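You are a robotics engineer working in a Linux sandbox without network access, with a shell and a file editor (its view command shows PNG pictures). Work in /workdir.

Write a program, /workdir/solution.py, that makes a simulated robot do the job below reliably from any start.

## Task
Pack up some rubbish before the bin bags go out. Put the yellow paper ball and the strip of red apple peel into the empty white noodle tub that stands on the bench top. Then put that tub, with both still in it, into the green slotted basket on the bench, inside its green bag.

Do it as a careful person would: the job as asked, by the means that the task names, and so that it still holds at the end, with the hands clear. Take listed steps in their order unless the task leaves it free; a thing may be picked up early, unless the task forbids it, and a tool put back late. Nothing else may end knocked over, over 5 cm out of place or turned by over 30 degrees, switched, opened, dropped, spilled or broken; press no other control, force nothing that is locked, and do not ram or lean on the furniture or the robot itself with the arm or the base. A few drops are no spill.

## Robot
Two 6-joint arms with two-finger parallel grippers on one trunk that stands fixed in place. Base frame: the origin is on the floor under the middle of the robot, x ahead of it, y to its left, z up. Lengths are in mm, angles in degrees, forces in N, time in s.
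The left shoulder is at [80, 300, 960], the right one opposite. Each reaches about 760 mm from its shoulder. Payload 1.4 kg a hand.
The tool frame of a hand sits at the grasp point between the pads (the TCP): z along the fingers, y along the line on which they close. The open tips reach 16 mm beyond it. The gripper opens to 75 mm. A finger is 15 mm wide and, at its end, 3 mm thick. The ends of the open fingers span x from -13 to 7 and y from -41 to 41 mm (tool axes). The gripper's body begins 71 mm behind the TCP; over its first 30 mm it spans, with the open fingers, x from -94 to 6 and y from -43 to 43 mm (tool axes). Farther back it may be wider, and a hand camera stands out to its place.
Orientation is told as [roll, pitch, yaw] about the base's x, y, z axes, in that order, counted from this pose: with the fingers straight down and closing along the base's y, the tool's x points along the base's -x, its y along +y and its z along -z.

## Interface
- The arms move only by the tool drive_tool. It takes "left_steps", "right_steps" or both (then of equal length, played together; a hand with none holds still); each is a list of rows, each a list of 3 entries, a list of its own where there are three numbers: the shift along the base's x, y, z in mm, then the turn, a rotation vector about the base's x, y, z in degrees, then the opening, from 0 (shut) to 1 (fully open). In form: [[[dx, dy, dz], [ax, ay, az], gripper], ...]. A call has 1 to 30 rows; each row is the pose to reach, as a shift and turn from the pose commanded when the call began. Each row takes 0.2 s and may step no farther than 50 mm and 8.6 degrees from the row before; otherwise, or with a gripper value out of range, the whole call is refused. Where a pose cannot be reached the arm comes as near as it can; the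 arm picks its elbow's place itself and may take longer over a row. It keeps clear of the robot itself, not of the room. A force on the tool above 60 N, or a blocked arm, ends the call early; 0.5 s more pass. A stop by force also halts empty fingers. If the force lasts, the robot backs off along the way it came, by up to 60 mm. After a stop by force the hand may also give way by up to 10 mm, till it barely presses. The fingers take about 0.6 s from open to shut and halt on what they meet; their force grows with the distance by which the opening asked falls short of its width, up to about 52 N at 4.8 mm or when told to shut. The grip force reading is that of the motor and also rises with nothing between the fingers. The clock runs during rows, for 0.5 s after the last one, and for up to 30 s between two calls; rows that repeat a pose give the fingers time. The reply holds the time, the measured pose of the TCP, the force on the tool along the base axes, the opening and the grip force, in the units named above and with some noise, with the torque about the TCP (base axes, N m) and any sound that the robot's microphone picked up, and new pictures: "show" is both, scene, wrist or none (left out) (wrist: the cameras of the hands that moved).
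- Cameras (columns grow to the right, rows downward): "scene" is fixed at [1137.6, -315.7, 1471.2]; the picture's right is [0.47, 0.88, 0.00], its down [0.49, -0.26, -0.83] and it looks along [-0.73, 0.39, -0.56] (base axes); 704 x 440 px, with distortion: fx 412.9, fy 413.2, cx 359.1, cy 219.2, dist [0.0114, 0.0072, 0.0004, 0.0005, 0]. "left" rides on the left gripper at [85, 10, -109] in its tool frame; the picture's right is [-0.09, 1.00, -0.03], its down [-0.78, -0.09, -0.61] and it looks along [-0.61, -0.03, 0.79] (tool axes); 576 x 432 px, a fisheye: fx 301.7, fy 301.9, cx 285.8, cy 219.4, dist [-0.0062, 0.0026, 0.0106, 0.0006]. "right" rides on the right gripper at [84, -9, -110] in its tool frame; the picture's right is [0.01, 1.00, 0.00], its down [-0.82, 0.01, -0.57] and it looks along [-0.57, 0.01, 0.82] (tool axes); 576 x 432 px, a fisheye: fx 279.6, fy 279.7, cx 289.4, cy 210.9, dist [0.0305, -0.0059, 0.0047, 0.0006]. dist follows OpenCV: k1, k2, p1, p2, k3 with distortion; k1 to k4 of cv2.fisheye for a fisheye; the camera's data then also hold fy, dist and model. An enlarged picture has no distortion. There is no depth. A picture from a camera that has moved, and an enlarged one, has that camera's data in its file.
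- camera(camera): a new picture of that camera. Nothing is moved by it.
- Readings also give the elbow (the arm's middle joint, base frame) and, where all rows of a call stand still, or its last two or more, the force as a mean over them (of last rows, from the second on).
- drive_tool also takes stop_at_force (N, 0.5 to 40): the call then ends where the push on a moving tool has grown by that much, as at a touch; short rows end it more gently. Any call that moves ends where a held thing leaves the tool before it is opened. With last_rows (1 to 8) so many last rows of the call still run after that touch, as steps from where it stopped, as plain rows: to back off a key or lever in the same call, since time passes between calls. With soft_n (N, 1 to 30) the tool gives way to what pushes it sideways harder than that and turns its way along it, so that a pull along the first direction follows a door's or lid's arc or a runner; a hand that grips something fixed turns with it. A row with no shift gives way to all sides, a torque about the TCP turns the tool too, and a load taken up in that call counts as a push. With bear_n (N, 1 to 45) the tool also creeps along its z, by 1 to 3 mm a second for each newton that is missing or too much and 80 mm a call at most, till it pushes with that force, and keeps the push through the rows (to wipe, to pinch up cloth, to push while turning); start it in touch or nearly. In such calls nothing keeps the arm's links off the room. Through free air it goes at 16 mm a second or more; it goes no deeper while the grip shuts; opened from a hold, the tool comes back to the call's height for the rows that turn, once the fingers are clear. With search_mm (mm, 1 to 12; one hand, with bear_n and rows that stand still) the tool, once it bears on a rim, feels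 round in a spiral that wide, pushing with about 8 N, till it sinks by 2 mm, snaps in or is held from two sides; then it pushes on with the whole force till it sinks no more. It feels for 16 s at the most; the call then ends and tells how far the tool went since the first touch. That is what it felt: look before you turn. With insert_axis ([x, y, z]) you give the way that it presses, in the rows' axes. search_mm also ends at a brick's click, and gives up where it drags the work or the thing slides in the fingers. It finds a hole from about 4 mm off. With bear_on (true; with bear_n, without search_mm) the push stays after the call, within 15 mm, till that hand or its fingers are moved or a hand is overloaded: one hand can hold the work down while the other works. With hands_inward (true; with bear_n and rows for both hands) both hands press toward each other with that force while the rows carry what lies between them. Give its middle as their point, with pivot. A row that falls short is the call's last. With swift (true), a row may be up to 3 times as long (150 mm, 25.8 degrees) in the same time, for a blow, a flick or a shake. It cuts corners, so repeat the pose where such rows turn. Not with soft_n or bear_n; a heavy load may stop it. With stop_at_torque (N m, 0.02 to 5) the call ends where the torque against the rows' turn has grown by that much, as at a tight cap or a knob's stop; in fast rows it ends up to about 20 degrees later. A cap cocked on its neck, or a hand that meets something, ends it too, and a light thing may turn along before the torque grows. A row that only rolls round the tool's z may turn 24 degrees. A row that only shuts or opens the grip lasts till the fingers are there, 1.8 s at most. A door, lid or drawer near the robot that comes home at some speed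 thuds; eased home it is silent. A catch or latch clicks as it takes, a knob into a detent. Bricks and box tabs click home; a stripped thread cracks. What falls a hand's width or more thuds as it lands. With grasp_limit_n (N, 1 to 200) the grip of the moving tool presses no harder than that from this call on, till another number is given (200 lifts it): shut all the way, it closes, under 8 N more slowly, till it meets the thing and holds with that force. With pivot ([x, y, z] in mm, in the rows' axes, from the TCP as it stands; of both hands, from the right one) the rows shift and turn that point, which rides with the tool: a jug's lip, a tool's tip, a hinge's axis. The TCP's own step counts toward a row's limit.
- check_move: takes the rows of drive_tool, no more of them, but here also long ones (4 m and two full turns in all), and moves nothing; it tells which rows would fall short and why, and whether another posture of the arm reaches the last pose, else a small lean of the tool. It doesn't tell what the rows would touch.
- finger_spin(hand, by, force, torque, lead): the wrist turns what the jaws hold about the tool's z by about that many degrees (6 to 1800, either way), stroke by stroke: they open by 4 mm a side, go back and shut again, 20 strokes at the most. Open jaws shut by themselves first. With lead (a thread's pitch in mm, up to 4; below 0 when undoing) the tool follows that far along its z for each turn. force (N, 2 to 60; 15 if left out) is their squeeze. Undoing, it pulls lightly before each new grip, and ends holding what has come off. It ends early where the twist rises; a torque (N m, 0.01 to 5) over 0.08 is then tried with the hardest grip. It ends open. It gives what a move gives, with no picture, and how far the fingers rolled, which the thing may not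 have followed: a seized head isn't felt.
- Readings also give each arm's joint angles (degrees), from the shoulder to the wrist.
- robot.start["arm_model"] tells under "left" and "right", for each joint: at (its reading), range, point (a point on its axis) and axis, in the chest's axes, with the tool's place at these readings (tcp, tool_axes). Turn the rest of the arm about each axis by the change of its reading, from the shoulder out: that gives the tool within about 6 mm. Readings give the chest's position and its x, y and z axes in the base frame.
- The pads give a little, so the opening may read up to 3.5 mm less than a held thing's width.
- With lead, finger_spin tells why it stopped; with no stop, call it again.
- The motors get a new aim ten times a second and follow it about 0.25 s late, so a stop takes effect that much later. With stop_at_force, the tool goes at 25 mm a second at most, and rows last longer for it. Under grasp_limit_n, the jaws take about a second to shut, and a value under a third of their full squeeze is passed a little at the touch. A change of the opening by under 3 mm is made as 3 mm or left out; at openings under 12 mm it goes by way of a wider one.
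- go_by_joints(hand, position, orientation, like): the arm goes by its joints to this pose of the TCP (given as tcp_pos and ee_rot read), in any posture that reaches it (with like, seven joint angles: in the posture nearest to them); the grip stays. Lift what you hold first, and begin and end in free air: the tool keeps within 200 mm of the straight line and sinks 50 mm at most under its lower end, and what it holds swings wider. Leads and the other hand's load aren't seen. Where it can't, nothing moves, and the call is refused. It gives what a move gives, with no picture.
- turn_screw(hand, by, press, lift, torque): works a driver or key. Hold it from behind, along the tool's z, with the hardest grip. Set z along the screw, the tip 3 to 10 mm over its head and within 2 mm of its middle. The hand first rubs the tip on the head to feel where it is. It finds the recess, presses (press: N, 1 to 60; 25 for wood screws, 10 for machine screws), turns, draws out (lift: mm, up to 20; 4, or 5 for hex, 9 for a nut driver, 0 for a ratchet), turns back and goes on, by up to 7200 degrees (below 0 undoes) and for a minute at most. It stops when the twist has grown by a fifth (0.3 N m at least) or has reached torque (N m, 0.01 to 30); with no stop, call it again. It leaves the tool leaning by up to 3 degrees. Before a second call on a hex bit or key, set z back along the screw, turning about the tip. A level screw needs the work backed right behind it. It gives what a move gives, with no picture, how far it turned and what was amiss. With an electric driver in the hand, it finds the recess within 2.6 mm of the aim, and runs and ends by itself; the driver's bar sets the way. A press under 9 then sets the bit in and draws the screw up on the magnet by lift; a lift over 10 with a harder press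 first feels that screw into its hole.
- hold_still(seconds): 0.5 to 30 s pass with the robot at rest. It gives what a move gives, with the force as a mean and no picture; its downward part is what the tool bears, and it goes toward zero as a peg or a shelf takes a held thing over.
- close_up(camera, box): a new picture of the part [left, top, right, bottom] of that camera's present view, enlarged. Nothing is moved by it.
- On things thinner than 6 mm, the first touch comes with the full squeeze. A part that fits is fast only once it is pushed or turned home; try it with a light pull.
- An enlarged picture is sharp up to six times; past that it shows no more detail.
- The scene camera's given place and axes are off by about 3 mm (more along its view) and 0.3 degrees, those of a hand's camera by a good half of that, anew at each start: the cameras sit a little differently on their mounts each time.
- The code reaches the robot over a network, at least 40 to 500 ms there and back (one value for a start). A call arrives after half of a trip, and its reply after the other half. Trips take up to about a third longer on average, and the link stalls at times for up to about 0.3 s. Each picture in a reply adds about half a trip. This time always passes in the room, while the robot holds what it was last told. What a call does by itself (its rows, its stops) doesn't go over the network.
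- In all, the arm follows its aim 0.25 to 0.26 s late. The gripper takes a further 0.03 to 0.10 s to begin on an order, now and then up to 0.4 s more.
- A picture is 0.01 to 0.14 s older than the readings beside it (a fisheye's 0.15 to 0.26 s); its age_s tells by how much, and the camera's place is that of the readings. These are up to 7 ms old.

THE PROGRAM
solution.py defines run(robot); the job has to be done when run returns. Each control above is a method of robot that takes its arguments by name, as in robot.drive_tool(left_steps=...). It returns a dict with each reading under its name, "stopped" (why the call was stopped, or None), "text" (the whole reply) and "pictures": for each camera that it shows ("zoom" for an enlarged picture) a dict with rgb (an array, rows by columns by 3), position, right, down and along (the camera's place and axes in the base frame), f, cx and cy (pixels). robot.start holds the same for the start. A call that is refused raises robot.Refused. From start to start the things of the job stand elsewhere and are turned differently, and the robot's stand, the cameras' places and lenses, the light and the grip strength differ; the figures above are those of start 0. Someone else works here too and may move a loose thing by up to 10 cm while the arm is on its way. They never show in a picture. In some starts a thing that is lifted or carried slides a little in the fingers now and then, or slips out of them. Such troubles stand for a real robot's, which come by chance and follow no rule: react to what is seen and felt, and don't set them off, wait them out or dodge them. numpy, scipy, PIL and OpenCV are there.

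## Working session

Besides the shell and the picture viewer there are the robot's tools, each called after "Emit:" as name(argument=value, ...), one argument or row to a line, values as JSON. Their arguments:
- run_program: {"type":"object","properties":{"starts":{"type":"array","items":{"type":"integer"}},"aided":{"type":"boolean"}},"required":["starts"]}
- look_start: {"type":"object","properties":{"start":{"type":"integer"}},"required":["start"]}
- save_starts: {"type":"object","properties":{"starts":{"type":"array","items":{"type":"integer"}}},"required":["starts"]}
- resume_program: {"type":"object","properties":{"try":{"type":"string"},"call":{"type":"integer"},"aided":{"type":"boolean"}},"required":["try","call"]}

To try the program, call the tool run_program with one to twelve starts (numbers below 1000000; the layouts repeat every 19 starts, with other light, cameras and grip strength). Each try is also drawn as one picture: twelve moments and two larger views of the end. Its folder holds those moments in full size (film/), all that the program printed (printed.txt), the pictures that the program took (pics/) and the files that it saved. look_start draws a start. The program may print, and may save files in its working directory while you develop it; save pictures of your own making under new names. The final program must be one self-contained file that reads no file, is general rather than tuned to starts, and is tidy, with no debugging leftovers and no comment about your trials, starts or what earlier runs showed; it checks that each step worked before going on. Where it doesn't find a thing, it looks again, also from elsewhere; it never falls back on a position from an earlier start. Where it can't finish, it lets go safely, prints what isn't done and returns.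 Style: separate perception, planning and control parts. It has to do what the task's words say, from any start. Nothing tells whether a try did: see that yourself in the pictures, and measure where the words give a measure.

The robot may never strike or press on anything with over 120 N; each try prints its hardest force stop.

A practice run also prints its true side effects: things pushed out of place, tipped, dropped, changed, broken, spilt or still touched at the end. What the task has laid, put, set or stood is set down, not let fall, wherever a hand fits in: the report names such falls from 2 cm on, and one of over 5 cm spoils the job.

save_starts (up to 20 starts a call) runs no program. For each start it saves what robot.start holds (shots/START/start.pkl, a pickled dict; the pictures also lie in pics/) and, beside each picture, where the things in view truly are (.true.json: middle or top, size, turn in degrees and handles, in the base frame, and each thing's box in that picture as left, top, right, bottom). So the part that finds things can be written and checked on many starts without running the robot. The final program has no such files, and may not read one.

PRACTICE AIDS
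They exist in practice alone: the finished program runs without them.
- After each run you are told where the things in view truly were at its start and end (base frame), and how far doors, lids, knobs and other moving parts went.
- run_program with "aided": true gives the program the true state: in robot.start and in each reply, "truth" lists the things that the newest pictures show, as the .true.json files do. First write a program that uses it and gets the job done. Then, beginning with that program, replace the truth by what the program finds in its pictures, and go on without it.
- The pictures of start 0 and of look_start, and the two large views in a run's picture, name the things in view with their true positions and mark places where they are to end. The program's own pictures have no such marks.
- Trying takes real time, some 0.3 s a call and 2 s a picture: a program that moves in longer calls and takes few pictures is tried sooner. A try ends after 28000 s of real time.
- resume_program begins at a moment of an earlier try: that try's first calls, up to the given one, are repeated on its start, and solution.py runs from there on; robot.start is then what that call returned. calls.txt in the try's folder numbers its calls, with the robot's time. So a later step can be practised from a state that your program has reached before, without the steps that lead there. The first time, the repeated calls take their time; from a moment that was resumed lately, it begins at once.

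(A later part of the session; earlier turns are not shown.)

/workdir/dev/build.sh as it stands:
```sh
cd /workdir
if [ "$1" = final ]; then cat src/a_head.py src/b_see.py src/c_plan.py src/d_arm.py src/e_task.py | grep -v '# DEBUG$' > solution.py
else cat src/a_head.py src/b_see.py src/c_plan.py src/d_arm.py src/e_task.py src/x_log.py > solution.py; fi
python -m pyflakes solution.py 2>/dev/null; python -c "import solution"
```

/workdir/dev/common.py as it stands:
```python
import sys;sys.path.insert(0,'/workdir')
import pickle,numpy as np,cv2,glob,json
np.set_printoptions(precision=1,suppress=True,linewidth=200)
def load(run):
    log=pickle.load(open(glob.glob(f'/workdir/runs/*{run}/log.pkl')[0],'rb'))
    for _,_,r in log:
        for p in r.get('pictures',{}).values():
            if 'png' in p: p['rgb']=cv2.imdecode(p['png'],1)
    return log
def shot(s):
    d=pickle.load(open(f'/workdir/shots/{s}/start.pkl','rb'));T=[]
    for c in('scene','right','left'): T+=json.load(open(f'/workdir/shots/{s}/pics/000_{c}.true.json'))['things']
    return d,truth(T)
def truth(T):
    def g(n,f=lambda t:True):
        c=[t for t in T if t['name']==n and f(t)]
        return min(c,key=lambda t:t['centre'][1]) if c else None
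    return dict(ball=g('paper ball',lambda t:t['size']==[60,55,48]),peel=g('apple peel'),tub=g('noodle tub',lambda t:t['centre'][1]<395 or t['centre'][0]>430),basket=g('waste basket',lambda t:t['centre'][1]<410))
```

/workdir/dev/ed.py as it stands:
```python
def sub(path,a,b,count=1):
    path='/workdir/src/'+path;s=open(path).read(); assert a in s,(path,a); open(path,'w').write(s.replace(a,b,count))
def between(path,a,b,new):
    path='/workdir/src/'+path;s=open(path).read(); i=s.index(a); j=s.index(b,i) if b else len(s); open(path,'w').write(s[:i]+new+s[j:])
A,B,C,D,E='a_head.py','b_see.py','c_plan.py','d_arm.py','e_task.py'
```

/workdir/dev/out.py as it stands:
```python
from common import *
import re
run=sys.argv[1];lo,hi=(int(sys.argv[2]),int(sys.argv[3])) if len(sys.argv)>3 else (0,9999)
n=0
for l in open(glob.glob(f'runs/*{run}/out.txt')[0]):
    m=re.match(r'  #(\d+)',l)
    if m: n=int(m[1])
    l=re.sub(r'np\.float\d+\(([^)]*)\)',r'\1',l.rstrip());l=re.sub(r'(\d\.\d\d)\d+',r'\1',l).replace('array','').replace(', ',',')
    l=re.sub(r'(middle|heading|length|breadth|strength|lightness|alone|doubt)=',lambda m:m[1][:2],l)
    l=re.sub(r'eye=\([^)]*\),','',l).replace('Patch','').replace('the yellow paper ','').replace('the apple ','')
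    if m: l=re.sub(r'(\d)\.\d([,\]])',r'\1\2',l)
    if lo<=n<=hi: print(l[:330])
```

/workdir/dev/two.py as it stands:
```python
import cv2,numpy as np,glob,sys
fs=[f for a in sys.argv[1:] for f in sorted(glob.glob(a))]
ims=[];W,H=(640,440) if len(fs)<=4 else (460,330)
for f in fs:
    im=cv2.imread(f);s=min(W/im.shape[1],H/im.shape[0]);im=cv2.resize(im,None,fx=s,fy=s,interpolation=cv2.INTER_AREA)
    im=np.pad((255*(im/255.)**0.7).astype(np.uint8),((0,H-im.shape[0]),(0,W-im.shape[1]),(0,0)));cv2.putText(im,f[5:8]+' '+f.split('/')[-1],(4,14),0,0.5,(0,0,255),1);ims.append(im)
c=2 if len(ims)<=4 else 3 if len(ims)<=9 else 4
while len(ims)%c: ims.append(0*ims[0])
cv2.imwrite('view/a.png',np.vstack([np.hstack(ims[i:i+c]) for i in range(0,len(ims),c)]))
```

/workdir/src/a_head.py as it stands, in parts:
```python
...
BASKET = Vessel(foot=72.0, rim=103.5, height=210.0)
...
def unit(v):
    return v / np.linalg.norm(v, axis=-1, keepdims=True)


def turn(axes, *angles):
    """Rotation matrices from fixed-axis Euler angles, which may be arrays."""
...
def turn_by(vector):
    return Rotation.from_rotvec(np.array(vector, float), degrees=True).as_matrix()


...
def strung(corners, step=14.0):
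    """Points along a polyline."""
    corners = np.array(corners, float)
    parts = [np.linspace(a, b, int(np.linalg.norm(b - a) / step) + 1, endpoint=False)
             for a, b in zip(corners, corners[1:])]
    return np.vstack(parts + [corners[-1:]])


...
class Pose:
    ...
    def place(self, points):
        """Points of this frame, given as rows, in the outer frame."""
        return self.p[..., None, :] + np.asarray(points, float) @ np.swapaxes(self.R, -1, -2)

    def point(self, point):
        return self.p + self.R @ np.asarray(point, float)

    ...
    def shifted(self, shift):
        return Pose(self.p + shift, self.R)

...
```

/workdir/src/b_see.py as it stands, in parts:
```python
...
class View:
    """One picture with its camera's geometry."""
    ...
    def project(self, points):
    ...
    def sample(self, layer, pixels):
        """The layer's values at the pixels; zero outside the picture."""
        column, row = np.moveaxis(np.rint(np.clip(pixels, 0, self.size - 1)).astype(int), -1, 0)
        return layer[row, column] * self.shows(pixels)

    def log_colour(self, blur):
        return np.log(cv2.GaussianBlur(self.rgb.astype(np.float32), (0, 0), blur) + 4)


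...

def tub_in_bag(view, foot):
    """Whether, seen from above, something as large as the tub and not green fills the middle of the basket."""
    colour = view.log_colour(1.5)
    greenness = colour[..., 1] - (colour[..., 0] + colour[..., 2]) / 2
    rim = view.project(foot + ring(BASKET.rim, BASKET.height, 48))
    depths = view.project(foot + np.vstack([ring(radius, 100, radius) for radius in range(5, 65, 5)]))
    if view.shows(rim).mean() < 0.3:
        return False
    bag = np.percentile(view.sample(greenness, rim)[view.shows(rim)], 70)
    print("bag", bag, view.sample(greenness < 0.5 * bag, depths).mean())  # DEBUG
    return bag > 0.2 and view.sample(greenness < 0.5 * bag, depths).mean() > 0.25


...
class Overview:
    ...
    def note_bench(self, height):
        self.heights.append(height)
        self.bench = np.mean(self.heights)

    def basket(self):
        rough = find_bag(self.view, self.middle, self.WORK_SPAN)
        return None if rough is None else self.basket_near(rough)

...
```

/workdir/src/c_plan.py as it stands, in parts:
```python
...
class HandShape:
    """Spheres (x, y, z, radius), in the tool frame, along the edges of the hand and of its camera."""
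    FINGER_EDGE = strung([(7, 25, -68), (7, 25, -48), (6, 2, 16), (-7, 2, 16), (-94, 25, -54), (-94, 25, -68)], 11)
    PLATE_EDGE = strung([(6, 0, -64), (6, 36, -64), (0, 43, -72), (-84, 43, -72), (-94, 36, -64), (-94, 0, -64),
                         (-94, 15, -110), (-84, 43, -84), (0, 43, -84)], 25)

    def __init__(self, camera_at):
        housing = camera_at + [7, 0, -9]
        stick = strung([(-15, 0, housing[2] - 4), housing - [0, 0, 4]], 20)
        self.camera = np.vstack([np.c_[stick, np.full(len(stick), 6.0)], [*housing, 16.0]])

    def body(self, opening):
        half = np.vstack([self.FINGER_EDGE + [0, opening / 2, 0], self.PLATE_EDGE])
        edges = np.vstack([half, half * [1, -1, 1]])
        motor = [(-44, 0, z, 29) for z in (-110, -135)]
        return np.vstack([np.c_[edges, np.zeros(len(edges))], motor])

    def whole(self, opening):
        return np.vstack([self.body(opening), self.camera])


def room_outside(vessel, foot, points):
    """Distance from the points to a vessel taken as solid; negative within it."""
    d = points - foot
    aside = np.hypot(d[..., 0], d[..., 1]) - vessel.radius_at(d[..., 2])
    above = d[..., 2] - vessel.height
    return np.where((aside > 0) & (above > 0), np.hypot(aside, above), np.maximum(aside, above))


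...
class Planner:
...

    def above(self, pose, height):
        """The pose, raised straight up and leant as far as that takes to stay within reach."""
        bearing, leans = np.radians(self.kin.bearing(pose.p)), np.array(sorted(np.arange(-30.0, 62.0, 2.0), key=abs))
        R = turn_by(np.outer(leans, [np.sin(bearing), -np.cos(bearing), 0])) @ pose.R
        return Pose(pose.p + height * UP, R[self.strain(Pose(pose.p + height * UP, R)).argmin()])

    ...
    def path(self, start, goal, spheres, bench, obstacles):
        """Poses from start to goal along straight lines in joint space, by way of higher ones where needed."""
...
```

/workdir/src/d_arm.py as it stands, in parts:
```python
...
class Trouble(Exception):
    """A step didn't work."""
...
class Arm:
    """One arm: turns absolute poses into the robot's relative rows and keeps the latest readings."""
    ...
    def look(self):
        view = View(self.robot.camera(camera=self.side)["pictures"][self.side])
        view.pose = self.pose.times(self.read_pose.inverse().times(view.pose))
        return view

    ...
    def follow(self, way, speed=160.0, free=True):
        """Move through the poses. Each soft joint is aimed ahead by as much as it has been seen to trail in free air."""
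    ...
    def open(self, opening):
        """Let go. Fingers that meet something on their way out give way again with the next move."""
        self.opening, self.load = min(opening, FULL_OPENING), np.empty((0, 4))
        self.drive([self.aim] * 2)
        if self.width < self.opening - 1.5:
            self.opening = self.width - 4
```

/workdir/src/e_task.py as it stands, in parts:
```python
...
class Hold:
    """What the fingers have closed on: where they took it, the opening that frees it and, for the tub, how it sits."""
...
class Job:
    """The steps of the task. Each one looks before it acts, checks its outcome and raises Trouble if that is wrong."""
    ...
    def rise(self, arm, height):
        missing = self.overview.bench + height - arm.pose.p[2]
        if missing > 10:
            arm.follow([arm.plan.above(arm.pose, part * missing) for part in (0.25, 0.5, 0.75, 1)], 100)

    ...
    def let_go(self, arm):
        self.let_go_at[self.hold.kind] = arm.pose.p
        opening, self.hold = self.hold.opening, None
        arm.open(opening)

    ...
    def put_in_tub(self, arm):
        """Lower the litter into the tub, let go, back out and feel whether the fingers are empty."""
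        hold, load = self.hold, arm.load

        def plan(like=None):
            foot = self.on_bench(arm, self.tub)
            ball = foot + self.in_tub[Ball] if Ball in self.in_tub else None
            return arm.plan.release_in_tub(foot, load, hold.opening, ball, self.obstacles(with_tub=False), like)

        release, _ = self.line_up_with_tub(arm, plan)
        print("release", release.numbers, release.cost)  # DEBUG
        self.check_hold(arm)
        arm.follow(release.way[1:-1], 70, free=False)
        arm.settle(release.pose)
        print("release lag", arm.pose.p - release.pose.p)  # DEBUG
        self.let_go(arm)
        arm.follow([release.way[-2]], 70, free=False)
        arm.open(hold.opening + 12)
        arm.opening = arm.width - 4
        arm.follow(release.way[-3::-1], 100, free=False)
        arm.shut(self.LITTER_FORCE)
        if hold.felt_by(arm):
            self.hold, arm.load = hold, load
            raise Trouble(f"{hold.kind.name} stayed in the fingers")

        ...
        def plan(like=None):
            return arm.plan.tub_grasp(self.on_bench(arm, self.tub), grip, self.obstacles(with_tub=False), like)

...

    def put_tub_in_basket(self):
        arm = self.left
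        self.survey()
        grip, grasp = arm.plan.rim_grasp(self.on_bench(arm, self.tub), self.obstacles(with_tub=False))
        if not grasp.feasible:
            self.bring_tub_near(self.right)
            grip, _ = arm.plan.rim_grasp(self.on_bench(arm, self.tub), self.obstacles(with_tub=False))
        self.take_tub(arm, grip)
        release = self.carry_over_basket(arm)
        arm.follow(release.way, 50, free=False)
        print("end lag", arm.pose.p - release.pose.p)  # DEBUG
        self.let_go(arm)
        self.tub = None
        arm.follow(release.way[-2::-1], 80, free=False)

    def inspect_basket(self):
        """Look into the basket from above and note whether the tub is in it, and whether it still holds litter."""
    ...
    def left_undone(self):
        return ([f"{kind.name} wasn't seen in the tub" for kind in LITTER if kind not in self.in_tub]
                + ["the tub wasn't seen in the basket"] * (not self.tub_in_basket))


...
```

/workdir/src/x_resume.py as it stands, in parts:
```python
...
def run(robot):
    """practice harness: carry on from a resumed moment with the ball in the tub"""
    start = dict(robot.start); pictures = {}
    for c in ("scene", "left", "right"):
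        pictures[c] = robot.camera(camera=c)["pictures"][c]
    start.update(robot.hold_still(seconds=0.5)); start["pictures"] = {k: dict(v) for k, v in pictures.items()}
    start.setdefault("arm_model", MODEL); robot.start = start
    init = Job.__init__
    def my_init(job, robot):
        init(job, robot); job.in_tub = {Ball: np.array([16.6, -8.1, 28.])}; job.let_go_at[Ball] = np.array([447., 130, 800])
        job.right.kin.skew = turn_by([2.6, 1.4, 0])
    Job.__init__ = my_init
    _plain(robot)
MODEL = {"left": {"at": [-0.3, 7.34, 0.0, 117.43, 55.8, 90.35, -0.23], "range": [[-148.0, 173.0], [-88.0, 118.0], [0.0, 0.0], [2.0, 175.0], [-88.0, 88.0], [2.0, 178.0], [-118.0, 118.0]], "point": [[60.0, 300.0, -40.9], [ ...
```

View /workdir/view/a.png

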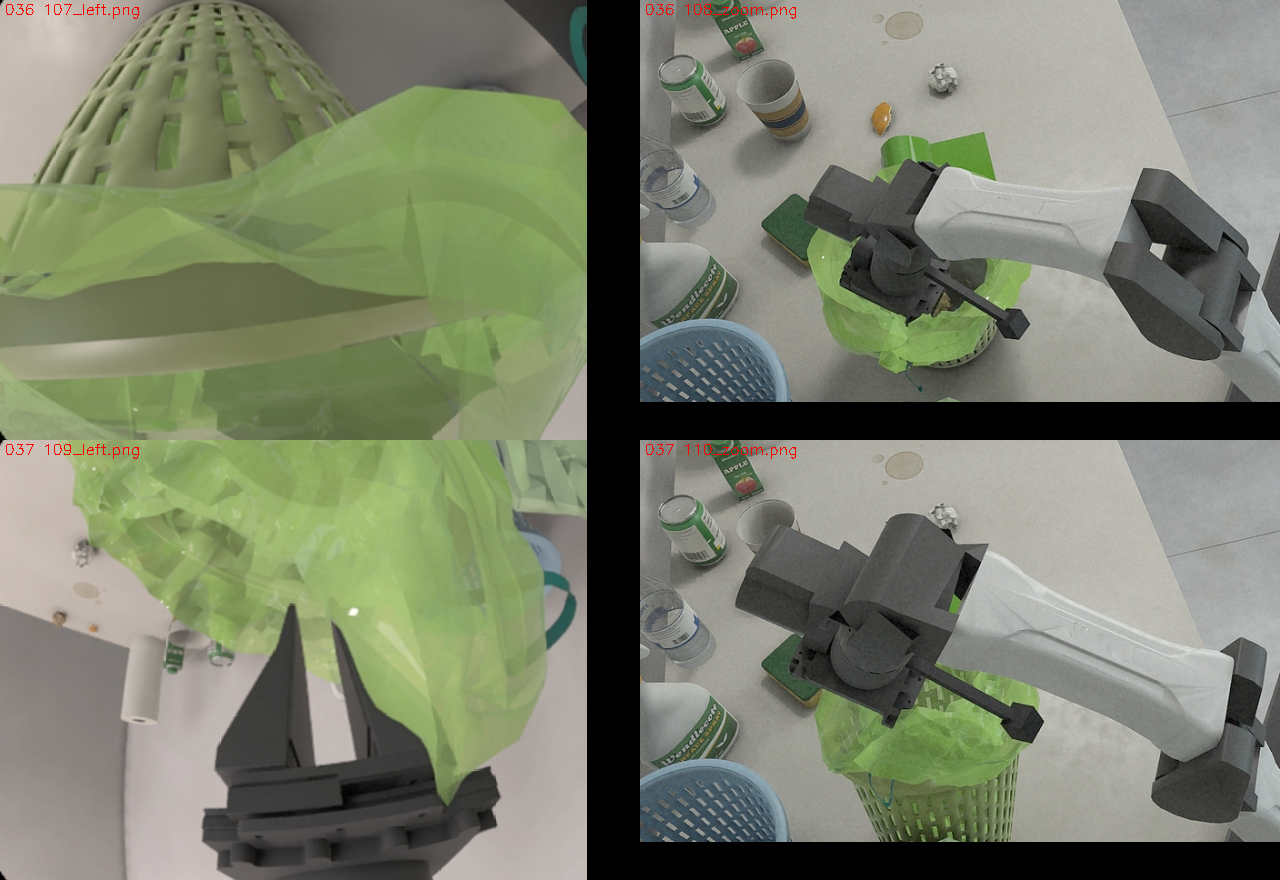

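```bash
cd /workdir; cat > dev/exp.sh <<'S'
cd /workdir; cat > solution.py <<X
import numpy as np
SEQ = $1
def run(robot):
    for dx, dy, dz, w, speed, pic in SEQ:
        d = np.array([dx, dy, dz], float); n = max(2, int(np.ceil(np.linalg.norm(d) / (0.2 * speed))))
        r = robot.drive_tool(left_steps=[[(d * (i + 1) / n).tolist(), [0, 0, 0], w / 75] for i in range(n)])
        if pic: r2 = robot.camera(camera="left")
        print(r["left_tcp_pos"], r["left_gripper_width"], [(t["name"][-10:], t["centre"]) for t in r.get("truth", []) if t["name"].startswith("green")], r["stopped"] or "")
X
S
sh dev/exp.sh "[(0,0,0,14,50,0),(0,0,32,14,60,0),(0,-45,5,14,60,1),(0,0,50,14,80,1),(0,0,40,14,80,1),(-10,0,60,14,80,1)]"
```

```text
(no output)
```

Emit:
resume_program(
  try="034_start448327",
  call=83,
  aided=true,
)

```text
start 448327: the program ran to its end; ended at 169 s after 10 calls; force stops 0; side effects: none; picture: runs/038_start448327/film.png
truly, at the start (base frame, mm): paper ball middle [523.0, -118.0, 787.0], turned -93.0 degrees; noodle tub middle [428.0, 19.0, 806.0], turned -148.0 degrees; apple peel middle [553.0, -202.0, 768.0], turned -54.0 degrees; waste basket middle [532.0, 303.0, 868.0], turned 40.0 degrees; green basket's bag middle [530.0, 304.0, 902.0]; green basket's bag drawstring middle [533.0, 312.0, 904.0]; black bin's bag middle [365.0, 549.0, 908.0]; black waste bin middle [363.0, 553.0, 883.0], turned 40.0 degrees; black bin's bag drawstring middle [366.0, 551.0, 932.0]; outer folded bag strip middle [673.0, 135.0, 775.0], its own corners [[553.0, 113.0, 763.0], [630.0, 21.0, 763.0], [712.0, 89.0, 764.0], [636.0, 181.0, 764.0]], 37% lying open; bin bag roll middle [689.0, 147.0, 782.0], turned -50.0 degrees; inner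 folded bag strip middle [689.0, 147.0, 779.0], its own corners [[636.0, 182.0, 763.0], [713.0, 89.0, 764.0], [730.0, 103.0, 764.0], [653.0, 195.0, 764.0]], 15% lying open; waste basket middle [647.0, 555.0, 868.0], turned 40.0 degrees; paper ball middle [735.0, -36.0, 783.0], turned -28.0 degrees
truly, at the end (base frame, mm): paper ball middle [542.0, 297.0, 824.0], turned -85.0 degrees; noodle tub middle [525.0, 290.0, 842.0], turned -103.0 degrees; apple peel middle [506.0, 283.0, 804.0], turned 107.0 degrees; waste basket middle [532.0, 290.0, 868.0], turned 43.0 degrees; green basket's bag drawstring middle [522.0, 306.0, 929.0]; green basket's bag middle [530.0, 293.0, 887.0]; black bin's bag drawstring middle [366.0, 551.0, 932.0]; black bin's bag middle [365.0, 549.0, 908.0]; waste basket middle [647.0, 555.0, 868.0], turned 40.0 degrees; black waste bin middle [363.0, 553.0, 883.0], turned 40.0 degrees; bin bag roll middle [689.0, 147.0, 782.0], turned -50.0 degrees; inner folded bag strip middle [689.0, 147.0, 779.0], its own corners [[636.0, 182.0, 763.0], [713.0, 89.0, 764.0], [730.0, 103.0, 764.0], [653.0, 195.0, 764.0]], 15% lying open; spray bottle trigger middle [833.0, 469.0, 988.0], turned to -0.0 degrees (shut 0.0, open 20.0); outer folded bag strip middle [673.0, 135.0, 775.0], its own corners [[553.0, 113.0, 763.0], [630.0, 21.0, 763.0], [712.0, 89.0, 764.0], [636.0, 181.0, 764.0]], 37% lying open; sponge middle [776.0, 282.0, 779.0]; spray bottle middle [831.0, 432.0, 898.0], turned -93.0 degrees
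truly, parts that move: spray bottle trigger turns from 0 (shut) to 20 (open) degrees: -0 at the start, -0 to -0 on the way, -0 at the end
[511.2, 353.0, 904.5] 13.9 [('drawstring', [522.0, 321.0, 934.0]), ("sket's bag", [531.0, 305.0, 886.0])] 
[505.6, 351.4, 925.4] 13.9 [('drawstring', [520.0, 319.0, 935.0]), ("sket's bag", [530.0, 305.0, 894.0])] 
[505.2, 310.3, 931.2] 13.9 [('drawstring', [521.0, 305.0, 929.0]), ("sket's bag", [530.0, 292.0, 888.0])] 
[506.7, 309.1, 990.4] 13.9 [('drawstring', [522.0, 306.0, 929.0]), ("sket's bag", [530.0, 293.0, 887.0])] 
[506.8, 309.1, 1031.5] 13.9 [('drawstring', [522.0, 306.0, 929.0]), ("sket's bag", [530.0, 293.0, 887.0])] 
[520.8, 309.2, 1055.8] 13.9 [('drawstring', [522.0, 306.0, 929.0]), ("sket's bag", [530.0, 293.0, 887.0])]
```

```bash
cd /workdir; python dev/two.py 'runs/038*/pics/*.png'
```

```text
(no output)
```

View /workdir/view/a.png

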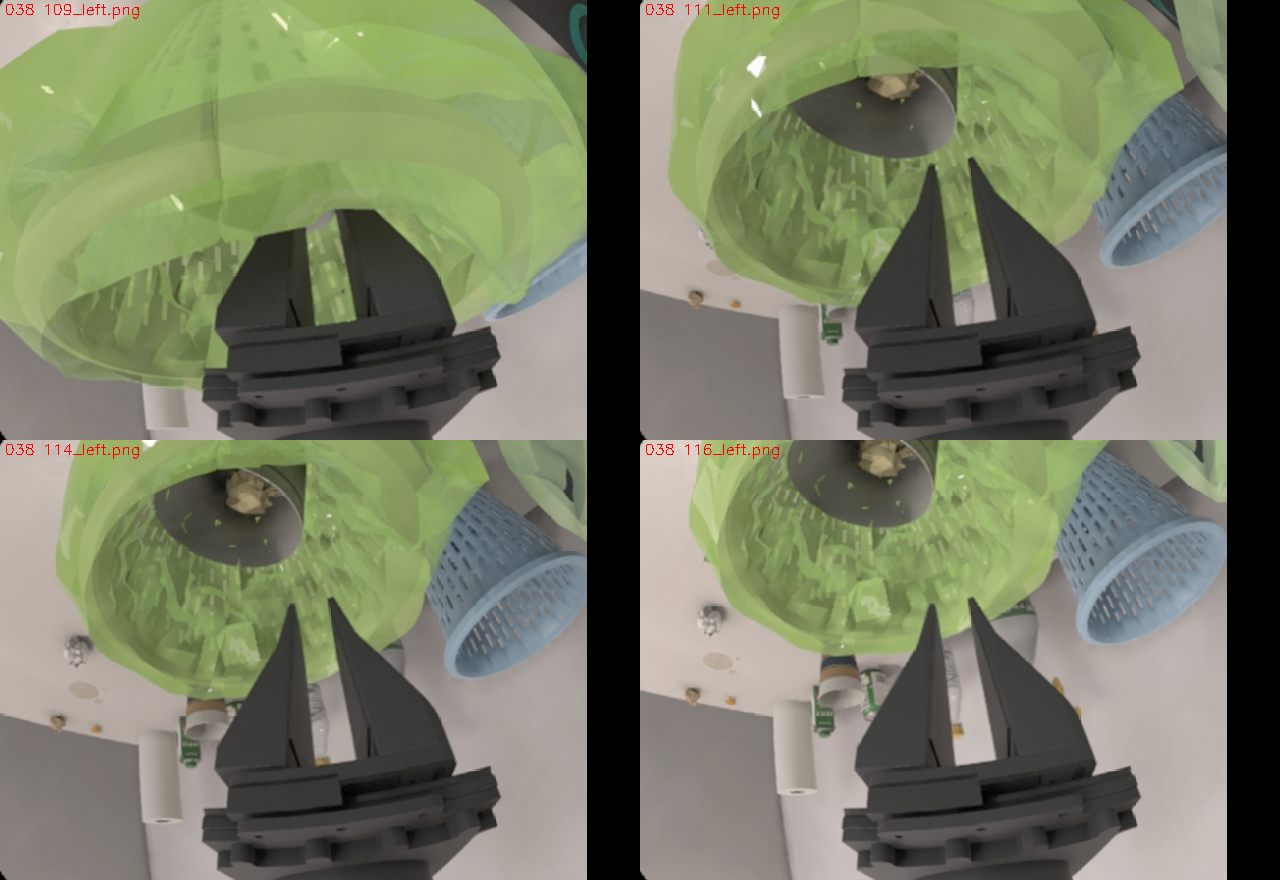

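```bash
cd /workdir; sh dev/exp.sh "[(0,0,0,14,50,0),(0,3,60,14,80,1),(0,-48,0,14,60,1),(0,0,60,14,80,1),(0,0,40,14,80,0)]"
```

```text
(no output)
```

Emit:
resume_program(
  try="034_start448327",
  call=83,
  aided=true,
)

```text
start 448327: the program ran to its end; ended at 167 s after 8 calls; force stops 0; side effects: none; picture: runs/039_start448327/film.png
truly, at the start (base frame, mm): paper ball middle [523.0, -118.0, 787.0], turned -93.0 degrees; noodle tub middle [428.0, 19.0, 806.0], turned -148.0 degrees; apple peel middle [553.0, -202.0, 768.0], turned -54.0 degrees; waste basket middle [532.0, 303.0, 868.0], turned 40.0 degrees; green basket's bag middle [530.0, 304.0, 902.0]; green basket's bag drawstring middle [533.0, 312.0, 904.0]; black bin's bag middle [365.0, 549.0, 908.0]; black waste bin middle [363.0, 553.0, 883.0], turned 40.0 degrees; black bin's bag drawstring middle [366.0, 551.0, 932.0]; outer folded bag strip middle [673.0, 135.0, 775.0], its own corners [[553.0, 113.0, 763.0], [630.0, 21.0, 763.0], [712.0, 89.0, 764.0], [636.0, 181.0, 764.0]], 37% lying open; bin bag roll middle [689.0, 147.0, 782.0], turned -50.0 degrees; inner folded bag strip middle [689.0, 147.0, 779.0], its own corners [[636.0, 182.0, 763.0], [713.0, 89.0, 764.0], [730.0, 103.0, 764.0], [653.0, 195.0, 764.0]], 15% lying open; waste basket middle [647.0, 555.0, 868.0], turned 40.0 degrees; paper ball middle [735.0, -36.0, 783.0], turned -28.0 degrees
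truly, at the end (base frame, mm): paper ball middle [543.0, 319.0, 825.0], turned -98.0 degrees; noodle tub middle [525.0, 310.0, 842.0], turned -112.0 degrees; apple peel middle [515.0, 300.0, 802.0], turned 128.0 degrees; waste basket middle [531.0, 304.0, 868.0], turned 40.0 degrees; green basket's bag drawstring middle [525.0, 322.0, 929.0]; green basket's bag middle [530.0, 308.0, 887.0]; black bin's bag drawstring middle [366.0, 551.0, 932.0]; black bin's bag middle [365.0, 549.0, 908.0]; waste basket middle [647.0, 555.0, 868.0], turned 40.0 degrees; black waste bin middle [363.0, 553.0, 883.0], turned 40.0 degrees; bin bag roll middle [689.0, 147.0, 782.0], turned -50.0 degrees; inner folded bag strip middle [689.0, 147.0, 779.0], its own corners [[636.0, 182.0, 763.0], [713.0, 89.0, 764.0], [730.0, 103.0, 764.0], [653.0, 195.0, 764.0]], 15% lying open; spray bottle trigger middle [833.0, 469.0, 988.0], turned to -0.0 degrees (shut 0.0, open 20.0); outer folded bag strip middle [673.0, 135.0, 775.0], its own corners [[553.0, 113.0, 763.0], [630.0, 21.0, 763.0], [712.0, 89.0, 764.0], [636.0, 181.0, 764.0]], 37% lying open; sponge middle [776.0, 282.0, 779.0]; spray bottle middle [831.0, 432.0, 898.0], turned -93.0 degrees
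truly, parts that move: spray bottle trigger turns from 0 (shut) to 20 (open) degrees: -0 at the start, -0 to -0 on the way, -0 at the end
[511.2, 353.0, 904.5] 13.9 [('drawstring', [522.0, 321.0, 934.0]), ("sket's bag", [531.0, 305.0, 886.0])] 
[507.3, 353.6, 957.5] 13.9 [('drawstring', [522.0, 320.0, 951.0]), ("sket's bag", [528.0, 308.0, 917.0])] 
[507.3, 308.9, 957.6] 13.9 [('drawstring', [524.0, 323.0, 928.0]), ("sket's bag", [529.0, 308.0, 888.0])] 
[506.0, 308.2, 1023.1] 13.9 [('drawstring', [525.0, 322.0, 929.0]), ("sket's bag", [530.0, 308.0, 887.0])] 
[524.5, 308.0, 1053.4] 13.9 [('drawstring', [525.0, 322.0, 929.0]), ("sket's bag", [530.0, 308.0, 887.0])]
```

```bash
cd /workdir; sh dev/exp.sh "[(0,0,0,14,50,0),(-5,6,115,14,80,1),(5,-6,-60,14,60,0),(0,-60,0,14,60,1),(0,15,60,14,80,1),(0,0,40,14,80,0)]"
```

```text
(no output)
```

Emit:
resume_program(
  try="034_start448327",
  call=83,
  aided=true,
)

```text
start 448327: the program ran to its end; ended at 170 s after 9 calls; force stops 0; side effects: none; picture: runs/040_start448327/film.png
truly, at the start (base frame, mm): paper ball middle [523.0, -118.0, 787.0], turned -93.0 degrees; noodle tub middle [428.0, 19.0, 806.0], turned -148.0 degrees; apple peel middle [553.0, -202.0, 768.0], turned -54.0 degrees; waste basket middle [532.0, 303.0, 868.0], turned 40.0 degrees; green basket's bag middle [530.0, 304.0, 902.0]; green basket's bag drawstring middle [533.0, 312.0, 904.0]; black bin's bag middle [365.0, 549.0, 908.0]; black waste bin middle [363.0, 553.0, 883.0], turned 40.0 degrees; black bin's bag drawstring middle [366.0, 551.0, 932.0]; outer folded bag strip middle [673.0, 135.0, 775.0], its own corners [[553.0, 113.0, 763.0], [630.0, 21.0, 763.0], [712.0, 89.0, 764.0], [636.0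, 181.0, 764.0]], 37% lying open; bin bag roll middle [689.0, 147.0, 782.0], turned -50.0 degrees; inner folded bag strip middle [689.0, 147.0, 779.0], its own corners [[636.0, 182.0, 763.0], [713.0, 89.0, 764.0], [730.0, 103.0, 764.0], [653.0, 195.0, 764.0]], 15% lying open; waste basket middle [647.0, 555.0, 868.0], turned 40.0 degrees; paper ball middle [735.0, -36.0, 783.0], turned -28.0 degrees
truly, at the end (base frame, mm): paper ball middle [519.0, 351.0, 810.0], turned -66.0 degrees; noodle tub middle [501.0, 352.0, 827.0], turned -104.0 degrees; apple peel middle [490.0, 345.0, 788.0], turned 98.0 degrees; waste basket middle [500.0, 352.0, 868.0], turned 38.0 degrees; green basket's bag drawstring middle [494.0, 368.0, 938.0]; green basket's bag middle [496.0, 357.0, 893.0]; black bin's bag drawstring middle [366.0, 552.0, 931.0]; black bin's bag middle [365.0, 549.0, 908.0]; waste basket middle [647.0, 555.0, 868.0], turned 40.0 degrees; black waste bin middle [363.0, 553.0, 883.0], turned 40.0 degrees; bin bag roll middle [689.0, 147.0, 782.0], turned -50.0 degrees; inner folded bag strip middle [689.0, 147.0, 779.0], its own corners [[636.0, 182.0, 763.0], [713.0, 89.0, 764.0], [730.0, 103.0, 764.0], [653.0, 195.0, 764.0]], 15% lying open; outer folded bag strip middle [673.0, 135.0, 775.0], its own corners [[553.0, 113.0, 763.0], [630.0, 21.0, 763.0], [712.0, 89.0, 764.0], [636.0, 181.0, 764.0]], 37% lying open; spray bottle trigger middle [833.0, 469.0, 988.0], turned to -0.0 degrees (shut 0.0, open 20.0); sponge middle [776.0, 282.0, 779.0]; spray bottle middle [831.0, 432.0, 898.0], turned -93.0 degrees
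truly, parts that move: spray bottle trigger turns from 0 (shut) to 20 (open) degrees: -0 at the start, -0 to -0 on the way, -0 at the end
[511.2, 353.0, 904.5] 13.9 [('drawstring', [522.0, 321.0, 934.0]), ("sket's bag", [531.0, 305.0, 886.0])] 
[501.1, 356.4, 1016.4] 13.9 [('drawstring', [506.0, 342.0, 977.0]), ("sket's bag", [508.0, 334.0, 946.0])] 
[506.8, 353.7, 952.1] 13.9 [('drawstring', [492.0, 369.0, 942.0]), ("sket's bag", [495.0, 359.0, 899.0])] 
[506.0, 294.5, 950.8] 13.9 [('drawstring', [493.0, 368.0, 939.0]), ("sket's bag", [496.0, 357.0, 895.0])] 
[507.2, 306.3, 1019.5] 13.9 [('drawstring', [494.0, 369.0, 938.0]), ("sket's bag", [496.0, 357.0, 893.0])] 
[525.1, 306.3, 1051.0] 13.9 [('drawstring', [494.0, 368.0, 938.0]), ("sket's bag", [496.0, 357.0, 893.0])]
```

```bash
cd /workdir; python dev/two.py 'runs/039*/pics/*.png' 'runs/040*/pics/*.png'
```

```text
(no output)
```

View /workdir/view/a.png

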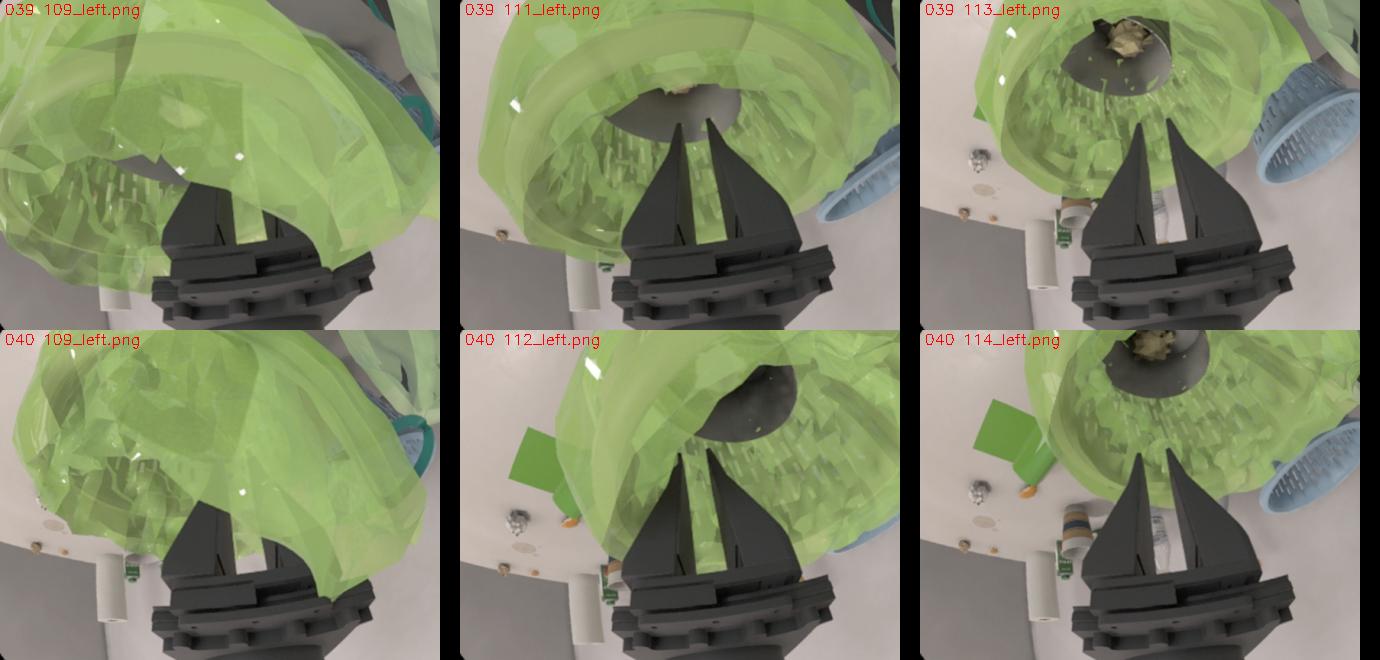

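```bash
cd /workdir
cd dev; python - <<'X'
from ed import *
sub(B,'''def tub_in_bag(view, foot):
    """Whether, seen from above, something as large as the tub and not green fills the middle of the basket."""
    colour = view.log_colour(1.5)
    greenness = colour[..., 1] - (colour[..., 0] + colour[..., 2]) / 2
''','''def greenness_of(view):
    return view.log_colour(1.5) @ [-0.5, 1, -0.5]


def bag_on_hand(view, tool, opening):
    """Whether, in a hand's own picture, green film covers the roots of its dark fingers."""
    def seen(points):
        return view.sample(greenness_of(view), view.project(tool.place(points)))

    roots = seen([(7, side * (opening / 2 + y), z) for side in (-1, 1) for y in (10, 15, 20) for z in (-54, -60, -66)])
    plate = seen([(6, y, -74) for y in range(-20, 21, 4)])
    print("   on hand", np.sort(roots - np.median(plate))[-4].round(2))  # DEBUG
    return (roots > np.median(plate) + 0.2).sum() > 3


def tub_in_bag(view, foot):
    """Whether, seen from above, something as large as the tub and not green fills the middle of the basket."""
    greenness = greenness_of(view)
''')
sub(C,'''    def above(self, pose, height):''','''    def way_off_bag(self, foot, pose):
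        """A pose just clear of the tub's rim, then level ones from there to the basket's middle and about it."""
        raised = self.above(pose, 48)
        inward = (foot - raised.point(HandShape.MIDDLE)) * [1, 1, 0]
        beyond = [np.zeros(3)] + [turn("z", angle) @ unit(inward) * 22 for angle in (0, 70, -70)]
        return [raised] + [raised.shifted(inward + step) for step in beyond]

    def above(self, pose, height):''')
sub(C,'''    FINGER_EDGE = strung(''','''    MIDDLE = np.array([-44.0, 0.0, -64.0])
    FINGER_EDGE = strung(''')
sub(E,'''    def put_tub_in_basket(self):''','''    def leave_basket(self, arm):
        """Come out by way of the middle: at the wall, a fold of the bag may hang on the hand and lift the basket."""
        raised, *across = arm.plan.way_off_bag(self.basket, arm.pose)
        arm.follow([raised], 70, free=False)
        for pose in across:
            arm.follow([pose], 60, free=False)
            if not bag_on_hand(arm.look(), arm.pose, arm.width):
                self.rise(arm, 300)
                return
        raise Trouble("the bag hangs on the hand")

    def put_tub_in_basket(self):''')
sub(E,'''        arm.follow(release.way[-2::-1], 80, free=False)
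''','''        self.leave_basket(arm)
''')
sub(E,'''> 15):
            self.let_go(arm)
''','''> 15):
            self.let_go(arm)
            if room_outside(BASKET, self.basket, arm.pose.p) < 0:
                self.leave_basket(arm)
''')
X
cd ..; sh dev/build.sh; python - <<'X'
import json,glob,cv2,numpy as np,sys
sys.path.insert(0,'dev')
import solution as S
from common import load
st=load('035_start448327')[0][2]
class R: start=st
arm=S.Arm(R,'left')
ims=[]
for f in sorted(glob.glob('runs/03[789]*/pics/*left.png')+glob.glob('runs/040*/pics/*left.png')):
    p=dict(st['pictures']['left']);p['rgb']=cv2.imread(f)[...,::-1]
    v=S.View(p);print(f[5:8],f[-12:],S.bag_on_hand(v,arm.pose,13.9))
    if '039' in f and len(ims)<2:
        im=cv2.imread(f)
        for x in v.project(arm.pose.place([(7, s*(7+y), z) for s in (-1, 1) for y in (10, 15, 20) for z in (-54, -60, -66)]+[(6, y, -74) for y in range(-20, 21, 4)])): cv2.circle(im,tuple(int(a) for a in x),2,(0,0,255),-1)
        ims.append(im[180:])
cv2.imwrite('view/a.png',np.hstack(ims))
X
```

```text
   on hand 0.43
037 109_left.png True
   on hand 0.03
038 109_left.png False
   on hand 0.02
038 111_left.png False
   on hand 0.01
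038 114_left.png False
   on hand 0.01
038 116_left.png False
   on hand 0.42
039 109_left.png True
   on hand 0.03
039 111_left.png False
   on hand 0.01
039 113_left.png False
   on hand 0.46
040 109_left.png True
   on hand 0.03
040 112_left.png False
   on hand 0.01
040 114_left.png False
```

View /workdir/view/a.png

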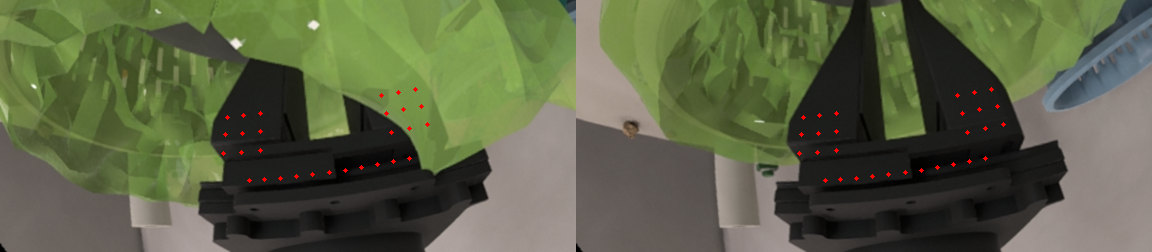

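```bash
cd /workdir; python - <<'X'
s=open('src/x_resume.py').read()
i=s.index("    init = Job.__init__"); j=s.index("MODEL = {")
open('src/x_resume2.py','w').write(s[:i]+'''    job = Job(robot); arm = job.left; arm.kin.skew = turn_by([4.8, 0.8, 0]); job.overview.note_bench(769.)
    job.basket = np.array([525., 314, 769]); job.in_tub = {Ball: 0, Peel: 0}
    job.hold = Hold(TubWall, arm.pose, RIM_RELEASE_OPENING)
    job.let_go(arm); job.leave_basket(arm); job.inspect_basket(); print(job.left_undone())
'''+s[j:])
X
cat src/[a-d]_*.py src/e_task.py src/x_resume2.py src/x_log.py > solution.py; python -c "import solution"
```

```text
(no output)
```

Emit:
resume_program(
  try="034_start448327",
  call=83,
  aided=true,
)

```text
start 448327: the program ran to its end; ended at 181 s after 12 calls; force stops 0; side effects: none; picture: runs/041_start448327/film.png
truly, at the start (base frame, mm): paper ball middle [523.0, -118.0, 787.0], turned -93.0 degrees; noodle tub middle [428.0, 19.0, 806.0], turned -148.0 degrees; apple peel middle [553.0, -202.0, 768.0], turned -54.0 degrees; waste basket middle [532.0, 303.0, 868.0], turned 40.0 degrees; green basket's bag middle [530.0, 304.0, 902.0]; green basket's bag drawstring middle [533.0, 312.0, 904.0]; black bin's bag middle [365.0, 549.0, 908.0]; black waste bin middle [363.0, 553.0, 883.0], turned 40.0 degrees; black bin's bag drawstring middle [366.0, 551.0, 932.0]; outer folded bag strip middle [673.0, 135.0, 775.0], its own corners [[553.0, 113.0, 763.0], [630.0, 21.0, 763.0], [712.0, 89.0, 764.0], [636.0, 181.0, 764.0]], 37% lying open; bin bag roll middle [689.0, 147.0, 782.0], turned -50.0 degrees; inner folded bag strip middle [689.0, 147.0, 779.0], its own corners [[636.0, 182.0, 763.0], [713.0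, 89.0, 764.0], [730.0, 103.0, 764.0], [653.0, 195.0, 764.0]], 15% lying open; waste basket middle [647.0, 555.0, 868.0], turned 40.0 degrees; paper ball middle [735.0, -36.0, 783.0], turned -28.0 degrees
truly, at the end (base frame, mm): paper ball middle [541.0, 320.0, 825.0], turned -96.0 degrees; noodle tub middle [524.0, 310.0, 842.0], turned -110.0 degrees; apple peel middle [506.0, 300.0, 806.0], turned 108.0 degrees; waste basket middle [531.0, 304.0, 868.0], turned 40.0 degrees; black bin's bag drawstring middle [366.0, 551.0, 932.0]; black bin's bag middle [365.0, 549.0, 908.0]; black waste bin middle [363.0, 553.0, 883.0], turned 40.0 degrees; green basket's bag drawstring middle [523.0, 322.0, 929.0]; green basket's bag middle [529.0, 308.0, 887.0]
truly, parts that move: spray bottle trigger turns from 0 (shut) to 20 (open) degrees: -0 at the start, -0 to -0 on the way, -0 at the end
```

```bash
cd /workdir; python dev/out.py 041_start448327 | cut -c1-140; sh dev/build.sh
```

```text
  #5 t162.1 l n2 d[0,0,0] p[511,353,904] r[8,-20,5] F[2,0,1] w13.9 g0.0
  #6 t164.1 l n6 d[0,0,55] p[507,351,946] r[7,-18,5] F[1,-0,-1] w13.9 g0.0
  #7 t166.1 l n5 d[-8,-27,-4] p[500,326,948] r[7,-19,5] F[9,0,3] w13.9 g0.0
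   on hand 0.03
  #9 t169.2 l n9 d[-3,-1,117] p[496,325,1064] r[6,-24,6] F[1,0,-0] w13.9 g0.0
  #10 t174.1 l n20 d[57,-58,-9] p[551,269,1061] r[23,8,-91] F[-10,3,-5] w75.1 g0.0
bag 0.42 0.87
in basket [-2.7 18.6 41.4] [ 11.9 -13.6  54.4] 0.94
areas 1977.72 198.93 198.93
  #12 t181.1 l n27 d[-356,201,53] p[196,467,1114] r[-0,-34,50] F[3,0,3] w75.1 g0.1
[]
```

```bash
cd /workdir && sh dev/build.sh final && wc -l solution.py && grep -n -i -E "DEBUG|truth|FAULT|x_log|open\(|pickle" solution.py; python -c "import ast;ast.parse(open('solution.py').read());print('ok')"; ls src dev
```

```text
1769 solution.py
87:    random = np.random.default_rng(0)
690:        return min(found, key=lambda patch: patch.doubt, default=None)
1272:    def open(self, opening):
1346:        arm.open(opening)
1579:        arm.open(hold.opening + 12)
1630:        arm.open(opening)
1756:    job.left.open(0.0)
ok
dev:
alike.py
ballgrip.py
bare.py
bas1.py
bas2.py
bas3.py
bask.py
build.sh
cal1.py
col.py
common.py
crop.py
drop.py
ed.py
ends.py
ev.py
exp.sh
fault.sh
fitv.py
grips.py
handview.py
held.py
inbag.py
intub.py
intub2.py
intub3.py
jam.py
k.py
kin0.py
lit1.py
lit2.py
misr.py
mont.py
opt.py
out.py
ov.py
pics.py
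prof.py
reloc.py
s1.py
t1.py
t2.py
tr.py
track.py
tub1.py
tub2.py
two.py

src:
a_head.py
b_see.py
c_plan.py
d_arm.py
e_aided.py
e_task.py
x_drop.py
x_edge.py
x_fault.py
x_log.py
x_resume.py
x_resume2.py
```

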